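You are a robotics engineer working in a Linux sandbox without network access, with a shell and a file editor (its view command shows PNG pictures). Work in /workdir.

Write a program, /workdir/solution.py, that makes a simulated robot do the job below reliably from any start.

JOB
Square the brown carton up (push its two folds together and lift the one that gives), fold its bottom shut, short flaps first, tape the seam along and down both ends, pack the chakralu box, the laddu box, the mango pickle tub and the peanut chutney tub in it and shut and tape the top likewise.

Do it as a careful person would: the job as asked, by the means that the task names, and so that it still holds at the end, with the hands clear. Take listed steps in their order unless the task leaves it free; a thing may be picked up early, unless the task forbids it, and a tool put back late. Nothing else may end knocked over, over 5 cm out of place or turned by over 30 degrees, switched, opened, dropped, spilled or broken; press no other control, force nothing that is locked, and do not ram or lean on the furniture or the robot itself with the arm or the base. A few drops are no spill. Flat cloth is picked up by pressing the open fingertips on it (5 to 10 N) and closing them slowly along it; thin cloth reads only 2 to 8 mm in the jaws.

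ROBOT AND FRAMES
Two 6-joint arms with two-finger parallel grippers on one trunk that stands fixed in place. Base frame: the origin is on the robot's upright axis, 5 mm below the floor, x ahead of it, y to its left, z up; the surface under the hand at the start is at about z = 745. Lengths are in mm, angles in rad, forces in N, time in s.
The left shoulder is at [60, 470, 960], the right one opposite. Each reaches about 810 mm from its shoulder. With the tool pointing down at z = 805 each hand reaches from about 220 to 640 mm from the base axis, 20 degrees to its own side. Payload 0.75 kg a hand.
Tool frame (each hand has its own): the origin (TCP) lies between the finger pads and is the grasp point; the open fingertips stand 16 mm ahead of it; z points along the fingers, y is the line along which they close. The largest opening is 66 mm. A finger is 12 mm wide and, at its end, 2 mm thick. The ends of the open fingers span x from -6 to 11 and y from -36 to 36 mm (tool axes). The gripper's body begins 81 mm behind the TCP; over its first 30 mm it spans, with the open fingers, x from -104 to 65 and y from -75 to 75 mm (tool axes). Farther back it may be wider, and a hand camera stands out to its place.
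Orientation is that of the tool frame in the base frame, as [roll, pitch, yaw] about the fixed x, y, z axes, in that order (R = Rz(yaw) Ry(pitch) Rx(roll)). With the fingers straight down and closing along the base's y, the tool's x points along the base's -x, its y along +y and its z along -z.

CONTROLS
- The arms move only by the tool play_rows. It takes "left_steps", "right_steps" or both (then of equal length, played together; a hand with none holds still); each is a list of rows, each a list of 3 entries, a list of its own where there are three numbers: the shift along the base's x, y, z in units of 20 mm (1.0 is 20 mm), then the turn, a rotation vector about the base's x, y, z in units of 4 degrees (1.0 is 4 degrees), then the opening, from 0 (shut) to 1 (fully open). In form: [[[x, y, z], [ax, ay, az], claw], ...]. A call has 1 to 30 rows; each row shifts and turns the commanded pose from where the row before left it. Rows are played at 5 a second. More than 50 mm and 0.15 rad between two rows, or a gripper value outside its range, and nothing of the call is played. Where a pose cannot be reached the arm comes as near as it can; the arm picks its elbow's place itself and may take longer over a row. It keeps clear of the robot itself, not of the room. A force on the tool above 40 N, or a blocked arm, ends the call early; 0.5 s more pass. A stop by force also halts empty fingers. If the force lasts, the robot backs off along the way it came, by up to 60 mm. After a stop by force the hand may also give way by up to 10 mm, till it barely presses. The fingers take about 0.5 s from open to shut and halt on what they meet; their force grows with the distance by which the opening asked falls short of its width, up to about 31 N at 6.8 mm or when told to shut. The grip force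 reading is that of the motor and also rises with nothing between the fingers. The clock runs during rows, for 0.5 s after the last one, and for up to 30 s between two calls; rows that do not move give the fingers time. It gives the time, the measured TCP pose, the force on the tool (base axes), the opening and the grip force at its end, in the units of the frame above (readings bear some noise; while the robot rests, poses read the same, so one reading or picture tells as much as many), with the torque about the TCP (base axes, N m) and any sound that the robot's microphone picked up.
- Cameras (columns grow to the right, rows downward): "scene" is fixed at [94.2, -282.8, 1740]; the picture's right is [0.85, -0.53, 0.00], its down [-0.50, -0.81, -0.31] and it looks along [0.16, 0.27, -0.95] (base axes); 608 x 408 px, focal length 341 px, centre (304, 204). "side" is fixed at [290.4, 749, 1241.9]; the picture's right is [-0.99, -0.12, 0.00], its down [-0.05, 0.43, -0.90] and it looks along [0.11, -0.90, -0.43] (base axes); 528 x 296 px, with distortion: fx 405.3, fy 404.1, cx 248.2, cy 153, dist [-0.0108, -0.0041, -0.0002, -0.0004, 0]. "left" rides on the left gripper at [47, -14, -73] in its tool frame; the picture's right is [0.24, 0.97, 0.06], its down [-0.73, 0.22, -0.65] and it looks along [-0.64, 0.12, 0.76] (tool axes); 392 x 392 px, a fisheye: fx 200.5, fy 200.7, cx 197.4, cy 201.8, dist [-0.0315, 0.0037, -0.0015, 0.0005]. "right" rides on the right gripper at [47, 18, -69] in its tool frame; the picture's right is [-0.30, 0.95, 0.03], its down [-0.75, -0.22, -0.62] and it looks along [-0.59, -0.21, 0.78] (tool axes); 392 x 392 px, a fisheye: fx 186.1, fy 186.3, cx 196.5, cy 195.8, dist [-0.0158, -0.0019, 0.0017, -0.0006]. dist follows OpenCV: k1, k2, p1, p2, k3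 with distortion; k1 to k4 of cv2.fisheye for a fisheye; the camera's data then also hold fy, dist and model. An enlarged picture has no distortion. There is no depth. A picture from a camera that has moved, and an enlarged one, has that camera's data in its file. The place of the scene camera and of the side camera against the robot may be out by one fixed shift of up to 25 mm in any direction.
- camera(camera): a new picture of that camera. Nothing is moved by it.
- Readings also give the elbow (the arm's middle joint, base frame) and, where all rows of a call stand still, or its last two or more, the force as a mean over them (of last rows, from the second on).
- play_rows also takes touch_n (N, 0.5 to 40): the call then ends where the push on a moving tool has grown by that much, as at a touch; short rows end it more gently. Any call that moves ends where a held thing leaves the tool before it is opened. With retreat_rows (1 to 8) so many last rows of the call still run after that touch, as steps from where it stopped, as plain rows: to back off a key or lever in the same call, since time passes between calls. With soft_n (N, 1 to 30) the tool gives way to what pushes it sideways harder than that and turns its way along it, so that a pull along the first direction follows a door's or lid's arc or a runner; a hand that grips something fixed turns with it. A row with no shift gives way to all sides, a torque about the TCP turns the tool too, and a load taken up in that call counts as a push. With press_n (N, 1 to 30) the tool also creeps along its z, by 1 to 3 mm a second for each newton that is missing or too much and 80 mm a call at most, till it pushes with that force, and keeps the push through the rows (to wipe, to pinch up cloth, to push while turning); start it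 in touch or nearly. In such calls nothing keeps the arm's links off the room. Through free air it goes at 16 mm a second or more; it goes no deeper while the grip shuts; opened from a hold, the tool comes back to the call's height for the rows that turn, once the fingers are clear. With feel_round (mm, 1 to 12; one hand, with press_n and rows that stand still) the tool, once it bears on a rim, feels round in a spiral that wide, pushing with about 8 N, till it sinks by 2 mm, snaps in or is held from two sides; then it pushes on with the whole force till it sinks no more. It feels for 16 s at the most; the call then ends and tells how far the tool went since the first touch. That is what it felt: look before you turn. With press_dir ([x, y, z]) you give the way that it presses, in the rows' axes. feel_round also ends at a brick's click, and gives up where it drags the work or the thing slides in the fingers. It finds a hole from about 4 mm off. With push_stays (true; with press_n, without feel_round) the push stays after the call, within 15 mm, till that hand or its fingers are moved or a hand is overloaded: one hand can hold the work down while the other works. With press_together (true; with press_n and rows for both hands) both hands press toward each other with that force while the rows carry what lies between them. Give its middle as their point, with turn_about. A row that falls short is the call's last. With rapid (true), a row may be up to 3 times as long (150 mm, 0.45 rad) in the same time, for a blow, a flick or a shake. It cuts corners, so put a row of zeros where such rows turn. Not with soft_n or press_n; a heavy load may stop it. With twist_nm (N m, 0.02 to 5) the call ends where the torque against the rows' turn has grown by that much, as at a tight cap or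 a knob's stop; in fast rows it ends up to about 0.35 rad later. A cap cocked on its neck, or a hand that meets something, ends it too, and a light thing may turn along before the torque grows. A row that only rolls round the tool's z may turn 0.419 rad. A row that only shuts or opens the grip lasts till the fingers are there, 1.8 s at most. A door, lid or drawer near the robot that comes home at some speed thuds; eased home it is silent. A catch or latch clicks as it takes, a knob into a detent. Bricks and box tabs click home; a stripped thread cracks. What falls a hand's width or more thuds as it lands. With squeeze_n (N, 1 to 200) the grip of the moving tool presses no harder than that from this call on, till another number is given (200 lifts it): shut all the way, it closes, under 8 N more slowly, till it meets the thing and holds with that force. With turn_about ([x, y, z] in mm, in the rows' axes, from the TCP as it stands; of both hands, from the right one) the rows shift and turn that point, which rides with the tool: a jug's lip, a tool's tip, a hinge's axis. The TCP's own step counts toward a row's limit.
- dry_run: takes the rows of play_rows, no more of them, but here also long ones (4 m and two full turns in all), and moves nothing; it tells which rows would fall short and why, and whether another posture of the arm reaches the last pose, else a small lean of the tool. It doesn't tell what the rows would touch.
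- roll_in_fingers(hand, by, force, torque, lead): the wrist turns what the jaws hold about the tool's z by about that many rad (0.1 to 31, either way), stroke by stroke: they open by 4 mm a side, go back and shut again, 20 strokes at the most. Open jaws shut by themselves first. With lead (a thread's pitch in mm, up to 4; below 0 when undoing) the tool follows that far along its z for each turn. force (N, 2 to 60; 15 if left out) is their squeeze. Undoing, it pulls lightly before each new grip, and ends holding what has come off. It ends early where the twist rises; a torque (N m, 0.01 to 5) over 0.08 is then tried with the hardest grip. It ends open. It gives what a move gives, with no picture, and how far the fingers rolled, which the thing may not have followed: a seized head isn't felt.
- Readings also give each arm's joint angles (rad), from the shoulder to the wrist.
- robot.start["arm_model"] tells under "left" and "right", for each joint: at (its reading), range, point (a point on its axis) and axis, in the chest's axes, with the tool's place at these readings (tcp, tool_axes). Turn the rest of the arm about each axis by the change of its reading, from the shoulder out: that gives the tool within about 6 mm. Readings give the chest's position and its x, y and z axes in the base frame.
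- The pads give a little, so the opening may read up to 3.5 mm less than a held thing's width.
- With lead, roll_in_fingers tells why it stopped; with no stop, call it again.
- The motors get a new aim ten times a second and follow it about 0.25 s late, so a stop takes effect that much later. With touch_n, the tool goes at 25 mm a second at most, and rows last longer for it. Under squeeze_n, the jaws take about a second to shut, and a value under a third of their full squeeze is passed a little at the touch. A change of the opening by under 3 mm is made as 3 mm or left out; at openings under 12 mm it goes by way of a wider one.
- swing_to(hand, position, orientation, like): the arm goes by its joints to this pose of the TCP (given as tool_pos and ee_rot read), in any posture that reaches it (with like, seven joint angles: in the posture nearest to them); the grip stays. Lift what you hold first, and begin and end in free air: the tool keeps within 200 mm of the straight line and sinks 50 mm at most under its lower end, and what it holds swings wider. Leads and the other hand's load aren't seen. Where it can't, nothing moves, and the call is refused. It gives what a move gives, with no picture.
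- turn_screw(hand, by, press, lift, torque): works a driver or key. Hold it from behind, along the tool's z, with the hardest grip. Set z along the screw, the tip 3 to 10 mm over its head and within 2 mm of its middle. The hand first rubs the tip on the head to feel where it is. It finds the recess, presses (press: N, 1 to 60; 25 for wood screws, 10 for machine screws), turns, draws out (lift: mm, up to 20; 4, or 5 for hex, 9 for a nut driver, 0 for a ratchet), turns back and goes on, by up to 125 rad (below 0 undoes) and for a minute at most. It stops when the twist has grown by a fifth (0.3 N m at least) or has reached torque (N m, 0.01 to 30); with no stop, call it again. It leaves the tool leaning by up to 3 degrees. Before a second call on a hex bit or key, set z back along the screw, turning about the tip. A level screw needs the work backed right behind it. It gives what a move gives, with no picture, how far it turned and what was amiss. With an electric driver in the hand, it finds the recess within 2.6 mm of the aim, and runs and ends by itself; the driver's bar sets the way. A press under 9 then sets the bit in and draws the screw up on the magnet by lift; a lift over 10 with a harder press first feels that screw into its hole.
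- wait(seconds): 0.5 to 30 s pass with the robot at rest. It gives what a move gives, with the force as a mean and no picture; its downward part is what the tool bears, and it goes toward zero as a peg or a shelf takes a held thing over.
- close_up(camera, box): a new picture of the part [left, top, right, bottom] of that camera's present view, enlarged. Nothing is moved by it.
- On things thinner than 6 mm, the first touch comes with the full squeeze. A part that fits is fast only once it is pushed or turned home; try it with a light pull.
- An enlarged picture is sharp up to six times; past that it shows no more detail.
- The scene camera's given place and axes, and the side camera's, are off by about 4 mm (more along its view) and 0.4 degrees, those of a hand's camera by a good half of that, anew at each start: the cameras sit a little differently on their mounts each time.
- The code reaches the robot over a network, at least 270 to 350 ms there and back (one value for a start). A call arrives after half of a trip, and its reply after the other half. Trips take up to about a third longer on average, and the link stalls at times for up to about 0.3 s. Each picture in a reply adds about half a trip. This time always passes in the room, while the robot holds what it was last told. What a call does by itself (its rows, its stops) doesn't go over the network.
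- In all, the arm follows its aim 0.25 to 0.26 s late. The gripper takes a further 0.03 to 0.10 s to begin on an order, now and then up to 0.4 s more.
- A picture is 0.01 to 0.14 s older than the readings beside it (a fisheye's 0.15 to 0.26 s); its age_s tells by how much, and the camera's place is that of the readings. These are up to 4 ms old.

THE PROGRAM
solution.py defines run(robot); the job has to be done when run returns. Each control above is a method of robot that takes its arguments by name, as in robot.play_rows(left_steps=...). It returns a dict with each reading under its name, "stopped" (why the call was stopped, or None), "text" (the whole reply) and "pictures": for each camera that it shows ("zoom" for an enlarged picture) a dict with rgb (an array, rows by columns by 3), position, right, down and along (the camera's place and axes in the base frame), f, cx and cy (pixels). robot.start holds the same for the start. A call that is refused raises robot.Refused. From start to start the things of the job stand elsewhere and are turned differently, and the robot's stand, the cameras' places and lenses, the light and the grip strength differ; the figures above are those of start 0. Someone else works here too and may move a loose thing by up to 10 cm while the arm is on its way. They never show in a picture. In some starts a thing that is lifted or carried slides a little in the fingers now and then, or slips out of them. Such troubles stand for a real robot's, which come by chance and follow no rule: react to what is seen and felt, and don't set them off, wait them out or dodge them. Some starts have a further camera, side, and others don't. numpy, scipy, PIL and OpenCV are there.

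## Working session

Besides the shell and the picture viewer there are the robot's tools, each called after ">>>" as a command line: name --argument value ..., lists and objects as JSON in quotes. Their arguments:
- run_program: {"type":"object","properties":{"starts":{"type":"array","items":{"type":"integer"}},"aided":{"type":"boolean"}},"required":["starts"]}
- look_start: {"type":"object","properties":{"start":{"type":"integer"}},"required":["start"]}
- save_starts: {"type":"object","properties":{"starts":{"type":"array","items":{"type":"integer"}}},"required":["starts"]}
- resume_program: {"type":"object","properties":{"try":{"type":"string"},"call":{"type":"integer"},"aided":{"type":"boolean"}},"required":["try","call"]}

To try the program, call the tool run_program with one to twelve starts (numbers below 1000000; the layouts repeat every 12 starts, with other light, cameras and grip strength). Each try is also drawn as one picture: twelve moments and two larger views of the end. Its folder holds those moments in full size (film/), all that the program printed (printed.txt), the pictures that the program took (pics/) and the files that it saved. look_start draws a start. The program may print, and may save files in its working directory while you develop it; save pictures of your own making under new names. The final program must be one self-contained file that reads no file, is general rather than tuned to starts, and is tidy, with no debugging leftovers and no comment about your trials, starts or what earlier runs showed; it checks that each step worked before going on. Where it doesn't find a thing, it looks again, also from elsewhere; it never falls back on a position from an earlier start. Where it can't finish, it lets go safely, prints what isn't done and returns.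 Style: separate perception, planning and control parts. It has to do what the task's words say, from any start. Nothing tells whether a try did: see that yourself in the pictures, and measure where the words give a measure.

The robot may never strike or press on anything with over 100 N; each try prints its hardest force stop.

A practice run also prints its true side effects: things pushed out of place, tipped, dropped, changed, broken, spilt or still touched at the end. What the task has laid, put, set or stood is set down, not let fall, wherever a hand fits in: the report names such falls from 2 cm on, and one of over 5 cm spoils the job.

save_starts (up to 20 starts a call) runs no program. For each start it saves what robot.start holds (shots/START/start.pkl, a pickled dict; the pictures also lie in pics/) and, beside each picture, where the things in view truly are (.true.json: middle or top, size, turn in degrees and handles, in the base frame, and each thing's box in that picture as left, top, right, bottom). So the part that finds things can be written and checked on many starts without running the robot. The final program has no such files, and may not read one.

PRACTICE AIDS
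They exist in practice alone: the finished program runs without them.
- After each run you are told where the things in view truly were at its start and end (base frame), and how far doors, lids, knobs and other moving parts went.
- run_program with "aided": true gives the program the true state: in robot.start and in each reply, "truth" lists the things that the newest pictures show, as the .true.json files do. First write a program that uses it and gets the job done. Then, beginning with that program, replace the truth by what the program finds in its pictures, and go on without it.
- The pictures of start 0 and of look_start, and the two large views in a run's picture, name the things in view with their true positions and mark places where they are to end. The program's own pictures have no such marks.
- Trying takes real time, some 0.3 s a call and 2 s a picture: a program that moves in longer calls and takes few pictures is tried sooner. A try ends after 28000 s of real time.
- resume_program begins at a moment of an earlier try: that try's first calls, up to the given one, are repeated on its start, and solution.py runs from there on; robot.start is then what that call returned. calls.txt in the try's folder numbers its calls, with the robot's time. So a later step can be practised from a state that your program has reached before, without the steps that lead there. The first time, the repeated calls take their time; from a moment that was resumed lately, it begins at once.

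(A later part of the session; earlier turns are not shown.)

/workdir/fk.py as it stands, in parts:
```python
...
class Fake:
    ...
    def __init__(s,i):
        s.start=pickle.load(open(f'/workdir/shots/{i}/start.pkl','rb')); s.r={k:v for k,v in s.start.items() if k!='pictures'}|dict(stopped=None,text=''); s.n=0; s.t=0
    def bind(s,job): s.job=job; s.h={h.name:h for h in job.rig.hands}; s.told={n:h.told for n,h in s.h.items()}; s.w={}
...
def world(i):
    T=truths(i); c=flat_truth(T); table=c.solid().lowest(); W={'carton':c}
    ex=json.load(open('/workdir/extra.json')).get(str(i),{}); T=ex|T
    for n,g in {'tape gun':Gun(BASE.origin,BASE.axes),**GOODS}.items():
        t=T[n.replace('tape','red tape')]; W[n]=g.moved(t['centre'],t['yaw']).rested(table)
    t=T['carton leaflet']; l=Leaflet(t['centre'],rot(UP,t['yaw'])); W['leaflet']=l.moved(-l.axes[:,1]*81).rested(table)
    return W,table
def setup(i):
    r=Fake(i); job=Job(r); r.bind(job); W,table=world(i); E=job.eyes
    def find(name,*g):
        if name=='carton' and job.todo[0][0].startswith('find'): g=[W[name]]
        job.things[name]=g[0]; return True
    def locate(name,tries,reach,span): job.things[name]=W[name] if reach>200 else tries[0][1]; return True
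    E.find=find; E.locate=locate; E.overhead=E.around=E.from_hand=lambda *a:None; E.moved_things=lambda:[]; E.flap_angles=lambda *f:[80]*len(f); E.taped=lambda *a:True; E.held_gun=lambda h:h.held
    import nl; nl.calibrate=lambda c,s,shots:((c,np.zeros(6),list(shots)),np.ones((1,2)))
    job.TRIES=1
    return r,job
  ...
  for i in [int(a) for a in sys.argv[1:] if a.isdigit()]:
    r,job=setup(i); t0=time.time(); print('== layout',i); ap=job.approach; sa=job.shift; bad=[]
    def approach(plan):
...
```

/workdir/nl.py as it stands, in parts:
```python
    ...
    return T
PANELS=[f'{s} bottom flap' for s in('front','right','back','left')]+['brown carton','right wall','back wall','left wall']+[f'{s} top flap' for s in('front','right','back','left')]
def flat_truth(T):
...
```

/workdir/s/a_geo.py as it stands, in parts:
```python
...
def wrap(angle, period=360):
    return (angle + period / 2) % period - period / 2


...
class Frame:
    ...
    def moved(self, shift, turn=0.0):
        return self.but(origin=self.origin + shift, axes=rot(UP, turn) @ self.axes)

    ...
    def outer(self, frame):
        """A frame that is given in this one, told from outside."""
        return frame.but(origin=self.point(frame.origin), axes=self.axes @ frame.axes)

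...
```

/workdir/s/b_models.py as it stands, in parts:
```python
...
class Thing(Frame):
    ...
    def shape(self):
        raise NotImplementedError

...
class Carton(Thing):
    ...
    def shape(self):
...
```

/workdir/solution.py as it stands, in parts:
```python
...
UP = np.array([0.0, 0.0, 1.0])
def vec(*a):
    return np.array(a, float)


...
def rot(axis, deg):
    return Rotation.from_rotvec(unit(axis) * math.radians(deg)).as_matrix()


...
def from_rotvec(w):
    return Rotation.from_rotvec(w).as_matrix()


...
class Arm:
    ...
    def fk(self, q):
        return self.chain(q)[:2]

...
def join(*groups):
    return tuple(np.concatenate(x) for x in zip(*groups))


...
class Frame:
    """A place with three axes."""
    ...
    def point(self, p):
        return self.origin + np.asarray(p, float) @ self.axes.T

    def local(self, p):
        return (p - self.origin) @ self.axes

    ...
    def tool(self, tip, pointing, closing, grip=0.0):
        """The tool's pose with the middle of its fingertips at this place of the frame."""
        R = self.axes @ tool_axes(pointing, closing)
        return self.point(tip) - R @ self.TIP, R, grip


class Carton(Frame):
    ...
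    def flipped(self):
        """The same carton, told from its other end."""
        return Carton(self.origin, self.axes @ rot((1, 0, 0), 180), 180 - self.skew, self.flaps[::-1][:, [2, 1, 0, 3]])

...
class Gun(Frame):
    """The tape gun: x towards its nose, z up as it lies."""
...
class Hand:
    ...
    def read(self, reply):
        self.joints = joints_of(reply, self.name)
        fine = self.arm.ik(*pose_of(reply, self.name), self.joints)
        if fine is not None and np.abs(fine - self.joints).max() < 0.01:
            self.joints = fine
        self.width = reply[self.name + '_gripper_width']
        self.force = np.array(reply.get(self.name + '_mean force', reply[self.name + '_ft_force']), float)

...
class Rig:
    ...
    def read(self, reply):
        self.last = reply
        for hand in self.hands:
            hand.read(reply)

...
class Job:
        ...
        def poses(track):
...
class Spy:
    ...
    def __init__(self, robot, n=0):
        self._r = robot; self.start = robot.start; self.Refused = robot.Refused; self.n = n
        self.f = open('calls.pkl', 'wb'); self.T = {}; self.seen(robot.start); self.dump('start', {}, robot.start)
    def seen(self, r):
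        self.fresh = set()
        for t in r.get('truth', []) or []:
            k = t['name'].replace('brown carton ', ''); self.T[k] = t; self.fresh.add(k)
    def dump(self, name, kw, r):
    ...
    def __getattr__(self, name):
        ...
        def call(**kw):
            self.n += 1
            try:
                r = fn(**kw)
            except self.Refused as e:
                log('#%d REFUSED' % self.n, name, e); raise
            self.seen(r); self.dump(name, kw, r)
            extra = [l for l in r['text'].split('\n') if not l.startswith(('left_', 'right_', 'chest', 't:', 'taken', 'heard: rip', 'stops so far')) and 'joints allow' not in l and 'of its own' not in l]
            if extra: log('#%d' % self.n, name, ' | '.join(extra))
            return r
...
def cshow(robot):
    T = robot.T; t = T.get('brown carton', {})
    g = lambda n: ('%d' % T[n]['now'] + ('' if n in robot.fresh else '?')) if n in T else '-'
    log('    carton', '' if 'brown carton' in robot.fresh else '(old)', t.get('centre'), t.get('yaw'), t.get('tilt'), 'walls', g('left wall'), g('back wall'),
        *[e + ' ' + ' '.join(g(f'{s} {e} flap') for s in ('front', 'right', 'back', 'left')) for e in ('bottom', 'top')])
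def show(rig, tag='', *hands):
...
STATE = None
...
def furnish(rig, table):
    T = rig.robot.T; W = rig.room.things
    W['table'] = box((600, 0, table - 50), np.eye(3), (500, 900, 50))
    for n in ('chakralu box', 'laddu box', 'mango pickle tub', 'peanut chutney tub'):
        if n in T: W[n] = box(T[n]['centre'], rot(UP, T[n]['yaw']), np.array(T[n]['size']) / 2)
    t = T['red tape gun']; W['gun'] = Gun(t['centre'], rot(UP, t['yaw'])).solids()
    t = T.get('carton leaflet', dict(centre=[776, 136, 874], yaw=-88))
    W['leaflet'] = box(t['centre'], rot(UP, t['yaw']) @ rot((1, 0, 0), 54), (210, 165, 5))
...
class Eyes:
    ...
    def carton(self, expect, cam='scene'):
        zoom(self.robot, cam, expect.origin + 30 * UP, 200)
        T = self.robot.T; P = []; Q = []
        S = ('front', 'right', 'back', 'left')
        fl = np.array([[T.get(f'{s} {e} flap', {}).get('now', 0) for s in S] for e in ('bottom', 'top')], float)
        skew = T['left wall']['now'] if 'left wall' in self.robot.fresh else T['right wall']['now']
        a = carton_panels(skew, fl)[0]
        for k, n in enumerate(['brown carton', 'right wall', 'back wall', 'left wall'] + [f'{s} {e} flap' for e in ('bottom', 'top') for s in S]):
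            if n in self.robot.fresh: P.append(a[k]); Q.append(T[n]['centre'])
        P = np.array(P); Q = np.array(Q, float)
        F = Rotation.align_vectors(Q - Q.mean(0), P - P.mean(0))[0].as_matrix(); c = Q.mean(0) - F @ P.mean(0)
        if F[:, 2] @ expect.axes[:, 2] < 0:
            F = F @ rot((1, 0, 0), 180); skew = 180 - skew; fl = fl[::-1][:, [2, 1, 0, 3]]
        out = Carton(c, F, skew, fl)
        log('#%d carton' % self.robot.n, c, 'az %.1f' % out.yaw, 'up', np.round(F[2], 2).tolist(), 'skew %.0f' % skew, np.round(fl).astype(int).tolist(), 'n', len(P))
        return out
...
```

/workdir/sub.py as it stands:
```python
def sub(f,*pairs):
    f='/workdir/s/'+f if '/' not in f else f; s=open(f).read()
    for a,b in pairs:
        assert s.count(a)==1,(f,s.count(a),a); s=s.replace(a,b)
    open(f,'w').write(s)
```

```bash
cd /workdir && cat > s/z_dev.py <<'E'
import pickle as _pk, io as _io, time as _time, traceback as _tb, base64 as _b64, types as _ty
np.set_printoptions(precision=1, suppress=True, linewidth=200)
_LOG = open('log.txt', 'w'); STATE = None; STOP = None; D = {}
def log(*a):
    print('#%d' % D['spy'].n, *a, file=_LOG); _LOG.flush()
PANELS = [f'{s} bottom flap' for s in ('front', 'right', 'back', 'left')] + ['brown carton', 'right wall', 'back wall', 'left wall'] + [f'{s} top flap' for s in ('front', 'right', 'back', 'left')]
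class Spy:
    def __init__(self, robot):
        self._r = robot; self.start = robot.start; self.Refused = robot.Refused; self.n = 0; self.T = {}; self.last = robot.start
        self.f = open('calls.pkl', 'wb'); self.dump('start', {}, robot.start)
    def dump(self, name, kw, r):
        d = {k: v for k, v in r.items() if k != 'pictures'}
        d['pictures'] = {c: {a: b for a, b in p.items() if a != 'rgb'} for c, p in r.get('pictures', {}).items()}
        _pk.dump((self.n, name, kw, d), self.f); self.f.flush()
        if r.get('truth'): self.T = {t['name'].replace('brown carton ', ''): t for t in r['truth']}
        if 't' in r: self.last = r
    def __getattr__(self, name):
        fn = getattr(self._r, name)
        def call(**kw):
            self.n += 1
            try: r = fn(**kw)
            except self.Refused as e: log('REFUSED', name, e); raise
            self.dump(name, kw, r)
            extra = [l for l in r['text'].split('\n') if not l.startswith(('left_', 'right_', 'chest', 't:', 'taken', 'stops so far')) and 'joints allow' not in l and 'of its own' not in l]
            if extra: log(name, ' | '.join(extra))
            return r
        return call
def true_thing(name, like):
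    T = D['spy'].T
    if name == 'carton':
        S = ('front', 'right', 'back', 'left'); sk = [T[k]['now'] for k in ('left wall', 'right wall') if k in T] + [180 - T[k]['now'] for k in ('back wall',) if k in T]
        k = [i for i, n in enumerate(PANELS) if n in T]
        if not sk or len(k) < 4: return None
        c = Carton((0, 0, 0), np.eye(3), sk[0]); c.flaps = np.array([[T.get(f'{s} {e} flap', {}).get('now', -1) for s in S] for e in ('bottom', 'top')], float)
        P = c.shape().centres[k]; Q = np.array([T[PANELS[i]]['centre'] for i in k], float)
        F = Rotation.align_vectors(Q - Q.mean(0), P - P.mean(0))[0].as_matrix(); c = c.but(origin=Q.mean(0) - F @ P.mean(0), axes=F)
        t = c if F[:, 2] @ like.axes[:, 2] > -0.3 else c.flipped()
    else:
        t = T.get(name.replace('tape gun', 'red tape gun'))
        if t is None: return None
        t = Frame(t['centre'], rot(UP, t['yaw'])).but(tilt=t.get('tilt', 0))
    return t.moved(*D.get('conv', (0, 0)))
def tell(name, c):
    t = true_thing(name, c); out = [name.split()[0], c.origin, '%.1f' % c.yaw]
    if name == 'carton': out += ['roll', c.roll, 'skew %.0f' % c.skew]
    if t is not None:
        out += ['| err', c.origin - t.origin, '%.1f' % wrap(c.yaw - t.yaw, c.period or 1e-9)]
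        out += ['roll', t.roll, 'tip %.0f' % math.degrees(math.asin(t.axes[2, 0])), 'skew %.0f' % t.skew, t.flaps.round().astype(int).tolist()] if name == 'carton' else ['tilt', t.tilt]
    return out
def hook(cls, name):
    def deco(fn):
        old = getattr(cls, name); new = lambda *a, **k: fn(old, *a, **k); new.__name__ = name; setattr(cls, name, new)
    return deco
_fit = fit
def fit(*a, **k):
    r = _fit(*a, **k); D.setdefault('fits', []).append(r[1].sum(0).tolist()); D['x'] = r[0]; return r
@hook(Eyes, 'locate')
def _(old, e, name, tries, reach, span):
    D['fits'] = []; ok = old(e, name, tries, reach, span); best = max(D['fits'], key=lambda f: f[0] / (f[1] + 10), default=None)
    log('  see', *(tell(name, e.room.things[name]) if ok else [name, 'NOT FOUND']), best, 'r%d' % reach); return ok
for _n in ('flap_angles', 'moved_things', 'taped'):
    @hook(Eyes, _n)
    def _(old, e, *a):
        r = old(e, *a)
        if r != []: log('  ', old.__name__, r)
        return r
def true_gun(guess):
    g = D['spy'].T['red tape gun']; gc = np.array(g['centre']); h = np.array(g['handles'][0])
    def res(x):
        A = from_rotvec(x) @ guess
        cands = [math.degrees(math.atan2(A[1, k], A[0, k])) for k in (0, 1)]
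        yaw = min(((c - g['yaw'] + 90) % 180 - 90 for c in cands), key=abs) if abs(A[2, 0]) > 0.7 else (cands[0] - g['yaw'] + 90) % 180 - 90
        return np.r_[gc + A @ vec(-93.7, -17.7, 0) - h, 0.02 * yaw, np.degrees(np.arccos(A[2, 2])) - g.get('tilt', 0), 3 * x]
    return Gun(gc, from_rotvec(least_squares(res, np.zeros(3)).x) @ guess).moved(*D.get('conv', (0, 0)))
@hook(Eyes, 'held_gun')
def _(old, e, hand):
    D['fits'] = []
    try: r = old(e, hand)
    finally: log('  held gun', D['x'], D['fits'])
    g = hand.tool.outer(r)
    if 'red tape gun' in D['spy'].T: log('    roller err', (g.point(Gun.ROLLER) - true_gun(g.axes).point(Gun.ROLLER)) @ e.room.things['carton'].axes)
    return r
@hook(Way, 'hemmed')
def _(old, w, g):
    old(w, g); w.why = getattr(w, 'why', {}) | {k.split()[0]: round(float(x)) for k, x in g.items() if x < 8}
@hook(Worker, 'approach')
def _(old, job, plan):
    ways = old(job, plan); log(' at', list(ways[0].phases)[1:4], *['%s %s %.2f' % (w.hand.name[0], w.why or '', w.ease) for w in ways]); return ways
@hook(Rig, 'perform')
def _(old, rig, ways, phase, *a):
    try: old(rig, ways, phase, *a)
    finally:
        out = []
        for w in ways:
            h = w.hand
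            if phase not in w.phases: continue
            out += [h.name[0], (h.tool.origin - w.poses(phase)[-1].origin) @ w.frame.axes, 'F%.0f w%.0f' % (np.linalg.norm(D['spy'].last[h.name + '_ft_force']), h.width)]
            if isinstance(h.held, Gun) and 'cut' in w.phases and 'red tape gun' in D['spy'].T: out += ['roller', w.frame.local(true_gun(h.tool.outer(h.held).axes).point(Gun.ROLLER))]
        c = rig.room.things.get('carton'); t = c and true_thing('carton', c)
        if t is not None and 'reach' not in ways[0].phases: out += ['| c', t.origin.round(), '%.0f' % t.yaw, t.roll, 'tip %.0f' % math.degrees(math.asin(t.axes[2, 0])), 'sk %.0f' % t.skew, t.flaps[0].round().astype(int).tolist()]
        log('    ', phase, *out)
class _P(_pk.Pickler):
    def persistent_id(self, o):
        if isinstance(o, Spy): return 'robot'
        if isinstance(o, (type, _ty.FunctionType)) and globals().get(o.__name__) is o: return o.__name__
class _U(_pk.Unpickler):
    def persistent_load(self, k): return D['spy'] if k == 'robot' else globals()[k]
class Enough(Exception): pass
@hook(Job, 'attempt')
def _(old, job, title, *a):
    n = D['spy'].n; log('==', title, 't', D['spy'].last.get('t'), 'wall %.0f cpu %.0f' % (_time.time() - D['t0'], _time.process_time()))
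    with open('state_%d.pkl' % n, 'wb') as f: _P(f).dump((job, n, D.get('conv')))
    if STOP and STOP in title: raise Enough()
    ok = old(job, title, *a)
    if 'calibrate' in title and ok:
        log('  ', D['fits'][-1], D['x'][4:], 'table %.1f' % job.room.table); t = true_thing('carton', job.carton)
        if t is not None: D['conv'] = job.carton.origin - t.origin, job.carton.yaw - t.yaw; log('  conv', *D['conv'])
    return ok
@hook(Job, 'recover')
def _(old, job):
    log('!! FAILED', _tb.format_exc().strip().split('\n')[-1])
    if STOP == 'fail': raise Enough()
    old(job)
def run(robot):
    D['spy'] = spy = Spy(robot); D['t0'] = _time.time()
    if STATE:
        job, spy.n, conv = _U(_io.BytesIO(_b64.b64decode(STATE))).load()
        if conv is not None: D['conv'] = conv
    else: job = Job(spy)
    try: job.do()
    except Enough: pass
    except Exception: log(_tb.format_exc()); raise
    log('== end t', spy.last.get('t'), 'wall %.0f' % (_time.time() - D['t0']))
E
cat > b.sh <<'E'
#!/bin/bash
# b.sh final | b.sh [STOP [RUN CALL]] : builds solution.py (dev build: logs, stop before the step named STOP or at the first 'fail', resume state)
cd /workdir; python3 - "$@" <<'P'
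import sys,glob,base64
a=sys.argv[1:]; s='\n\n'.join(open(f).read() for f in sorted(glob.glob('s/[a-h]_*.py')))
if a[:1]!=['final']:
    s+='\n\n'+open('s/z_dev.py').read()
    if a and a[0]: s+='STOP = %r\n'%a[0]
    if len(a)>1: s+='STATE = %r\n'%base64.b64encode(open(glob.glob(f'runs/{a[1]}*/state_{a[2]}.pkl')[0],'rb').read()).decode()
compile(s,'solution.py','exec'); open('solution.py','w').write(s); print(len(s.split('\n')),'lines')
P
E
chmod +x b.sh; ./b.sh fail
```

```text
1845 lines
```

>>> run_program --starts '[11]' --aided true

```text
start 11: the program ran to its end; ended at 328 s after 157 calls; force stops 0; side effects: none; picture: runs/074_start11/film.png
truly, at the start (base frame, mm): brown carton middle [446.0, 51.0, 744.0], turned -79.0 degrees; chakralu box middle [569.0, 262.0, 762.0], turned -157.0 degrees; brown carton inside top [402.0, 43.0, 820.0], turned -79.0 degrees; laddu box middle [435.0, 315.0, 760.0], turned -155.0 degrees; mango pickle tub middle [531.0, -264.0, 761.0], turned -56.0 degrees; peanut chutney tub middle [350.0, -313.0, 761.0], turned -83.0 degrees; brown carton back bottom flap middle [386.0, -113.0, 753.0], turned to 0.0 degrees (shut 90.0, open 0.0); brown carton back wall middle [474.0, -96.0, 753.0], turned to 178.0 degrees (shut 90.0, open 0.0); brown carton left bottom flap middle [356.0, 70.0, 750.0], turned to 0.0 degrees (shut 90.0, open 0.0); brown carton front bottom flap middle [359.0, 35.0, 744.0], turned to 0.0 degrees (shut 90.0, open 0.0); brown carton left wall middle [440.0, 85.0, 750.0], turned to 2.0 degrees (shut 90.0, open 0.0); brown carton back top flap middle [561.0, -80.0, 753.0], turned to 0.0 degrees (shut 90.0, open 0.0); brown carton left top flap middle [523.0, 101.0, 750.0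], turned to 0.0 degrees (shut 90.0, open 0.0); brown carton front top flap middle [533.0, 67.0, 744.0], turned to 0.0 degrees (shut 90.0, open 0.0); red tape gun middle [482.0, -432.0, 771.0], turned -3.0 degrees
truly, at the end (base frame, mm): brown carton middle [454.0, 12.0, 744.0], turned -81.0 degrees; chakralu box middle [569.0, 262.0, 762.0], turned -157.0 degrees; brown carton inside top [410.0, 5.0, 820.0], turned -81.0 degrees; laddu box middle [435.0, 315.0, 760.0], turned -155.0 degrees; mango pickle tub middle [594.0, -265.0, 761.0], turned -58.0 degrees; peanut chutney tub middle [350.0, -313.0, 761.0], turned -83.0 degrees; red tape gun middle [482.0, -432.0, 771.0], turned -3.0 degrees
truly, parts that move: brown carton back bottom flap turns from 90 (shut) to 0 (open) degrees: 0 at the start, 0 to 0 on the way, 0 at the end; brown carton back wall turns from 90 (shut) to 0 (open) degrees: 178 at the start, 55.1 to 178 on the way, 114.5 at the end; brown carton left bottom flap turns from 90 (shut) to 0 (open) degrees: 0 at the start, 0 to 0 on the way, 0 at the end; brown carton front bottom flap turns from 90 (shut) to 0 (open) degrees: 0 at the start, 0 to 0 on the way, 0 at the end; brown carton left wall turns from 90 (shut) to 0 (open) degrees: 2 at the start, 2 to 124.9 on the way, 65.5 at the end; brown carton back top flap turns from 90 (shut) to 0 (open) degrees: 0 at the start, 0 to 0 on the way, 0 at the end; brown carton left top flap turns from 90 (shut) to 0 (open) degrees: 0 at the start, 0 to 0 on the way, 0 at the end; brown carton front top flap turns from 90 (shut) to 0 (open) degrees: 0 at the start, 0 to 0 on the way, 0 at the end
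Trying to square the carton up: the carton has sprung back.
```

```bash
cd /workdir && ls && wc -l s/*.py && cat b.sh
```

```text
__pycache__
b.sh
cal.pkl
cal073.pkl
cal1.py
cal2.py
extra.json
fake.py
fk.py
fr.py
go.sh
last.sh
mk.sh
mont.py
nl.py
ol.py
old
pics
runs
s
shots
solution.py
src
start0
sub.py
t1.py
t2.py
t3.py
t4.py
t5.py
t6.py
t7.py
t8.py
t9.py
tips.py
tl.py
tr.py
v
  170 s/a_geo.py
  243 s/b_models.py
  195 s/c_vision.py
  109 s/d_eyes.py
  167 s/e_room.py
  188 s/f_strokes.py
  172 s/g_control.py
  450 s/h_job.py
  133 s/z_dev.py
 1827 total
#!/bin/bash
# b.sh final | b.sh [STOP [RUN CALL]] : builds solution.py (dev build: logs, stop before the step named STOP or at the first 'fail', resume state)
cd /workdir; python3 - "$@" <<'P'
import sys,glob,base64
a=sys.argv[1:]; s='\n\n'.join(open(f).read() for f in sorted(glob.glob('s/[a-h]_*.py')))
if a[:1]!=['final']:
    s+='\n\n'+open('s/z_dev.py').read()
    if a and a[0]: s+='STOP = %r\n'%a[0]
    if len(a)>1: s+='STATE = %r\n'%base64.b64encode(open(glob.glob(f'runs/{a[1]}*/state_{a[2]}.pkl')[0],'rb').read()).decode()
compile(s,'solution.py','exec'); open('solution.py','w').write(s); print(len(s.split('\n')),'lines')
P
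```

```bash
cd /workdir && cat runs/074_start11/log.txt | cut -c1-220 | head -150
```

```text
#0 == find the carton and calibrate the arms t 0.0 wall 0 cpu 0
#3   see leaflet [677.4 142.4 745. ] -88.1 [151, 184] r280
#4   see carton NOT FOUND [50, 204] r40
#5   see carton [451.9 -15.6 752.4] -79.7 roll 90 skew 3 [205, 205] r150
#113    [4028, 4074] [ 4.3  1.2 -7.6 -0.5 -0.6  0.1  0.   0.  -0.2  0.1 -1.3 -3.6 -0.5  1.  -1.6 -0.2 -0.2  1.9  0.2  0.7  0.2 -0.2  0.  -0.1  0.  -0.3  0.6 -1.   1.2 -0.2 -0.7  2.  -0.3 -0.2  1.2  1.2 -1.1 -0.   0.1
  0. ] table 742.3
#113 == find the other things t 217.4 wall 140 cpu 5
#114   see leaflet [688.5 136.4 742.3] -87.7 [159, 184] r40
#120   see tape [ 488.9 -432.9  771.3] -2.9 | err [ 6.9 -0.9  0.3] 0.1 tilt 0 [170, 174] r260
#121   see tape [ 488.8 -432.7  771.3] -2.9 | err [ 6.8 -0.7  0.3] 0.1 tilt 0 [161, 174] r40
#121   see chakralu [573.8 261.9 761.9] 22.8 | err [ 4.8 -0.1 -0.1] -0.2 tilt 0 [88, 88] r260
#122   see chakralu [573.8 261.9 761.9] 22.8 | err [ 4.8 -0.1 -0.1] -0.2 tilt 0 [92, 92] r40
#122   see laddu [439.1 314.5 760.6] 24.6 | err [ 4.1 -0.5  0.6] -0.4 tilt 0 [69, 84] r260
#123   see laddu [439.5 314.5 760.8] 24.9 | err [ 4.5 -0.5  0.8] -0.1 tilt 0 [83, 84] r40
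#123   see mango [ 537.8 -263.6  761.6] -56.0 | err [6.8 0.4 0.6] 0.0 tilt 0 [64, 64] r260
#124   see mango [ 537.4 -263.6  761.7] -56.0 | err [6.4 0.4 0.7] 0.0 tilt 0 [64, 64] r40
#124   see peanut [ 355.6 -312.9  761.7] -56.0 | err [5.6 0.1 0.7] -0.0 tilt 0 [83, 83] r260
#125   see peanut [ 355.7 -312.9  761.7] -56.0 | err [5.7 0.1 0.7] -0.0 tilt 0 [83, 83] r40
#125 == square the carton up t 217.4 wall 166 cpu 15
#127  at ['over', 'reach', 'lift'] r  0.35
#129   see mango [ 538.6 -262.7  761.9] -56.0 | err [7.6 1.3 0.9] 0.0 tilt 0 [61, 61] r20
#130      over r [-0.5  0.7  0.9] F5 w66
#131      reach r [-0.1  0.2 -0. ] F5 w66
#134      lift r [-1.9  0.9  1.3] F8 w53
#135      carry r [2.3 0.6 3.8] F4 w53
#138      leave r [ 0.5 -0.5  0.3] F6 w66
#140   see mango [ 600.1 -265.1  761.7] -56.4 | err [ 6.1 -0.1  0.7] 0.0 tilt 0 [63, 63] r40
#143  at ['feel', 'hover', 'level'] l {'laddu': 6} 0.35 r  0.35
#144      feel l [-2.4 -2.6  1. ] F24 w0 r [-0.4 -3.9  2.9] F26 w0 | c [460. -23. 748.] -79 90 tip -0 sk 2 [0, 0, 0, 0]
#145      hover l [-1.1 -1.  -0.3] F11 w0 r [-1.2  0.3  0.9] F12 w0 | c [460. -23. 748.] -79 90 tip -0 sk 2 [0, 0, 0, 0]
#146      level l [-1.4 -0.4 -0.3] F11 w0 r [-1.4 -0.   0.5] F11 w0 | c [460. -23. 748.] -79 90 tip -0 sk 2 [0, 0, 0, 0]
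#149      squeeze l [-12.4   6.7  -1.7] F32 w0 r [29.4  6.7 -5.1] F19 w0 | c [465. -25. 751.] -80 90 tip -0 sk 4 [0, 0, 0, 0]
#150      lift l [-5.2  4.  -1.8] F19 w0 r [ 9.1  2.8 -0.3] F8 w0 | c [460. -15. 789.] -80 90 tip 0 sk 35 [0, 0, 0, 0]
#151      raise l [-2.9  2.7 -1.4] F15 w0 r [-3.9  1.4 17.6] F24 w0 | c [458. -13. 821.] -80 90 tip -1 sk 86 [0, 0, 0, 0]
#152      give way l [0.9 1.1 1.8] F13 w0 | c [458. -12. 820.] -80 90 tip 0 sk 85 [0, 0, 0, 0]
#154      bend r [-3.7 -0.1  6.8] F12 w0 | c [450.  36. 807.] -80 90 tip 0 sk 125 [0, 0, 0, 0]
#155      leave r [ 1.3 -0.  -1.7] F6 w0 | c [459. -19. 814.] -81 90 tip -0 sk 66 [0, 0, 0, 0]
#157   see carton [464.1 -18.8 814.4] -80.7 roll 90 skew 66 [201, 203] r40
#157 !! FAILED <run_path>.Failed: the carton has sprung back
#157 == end t 327.6 wall 243
```

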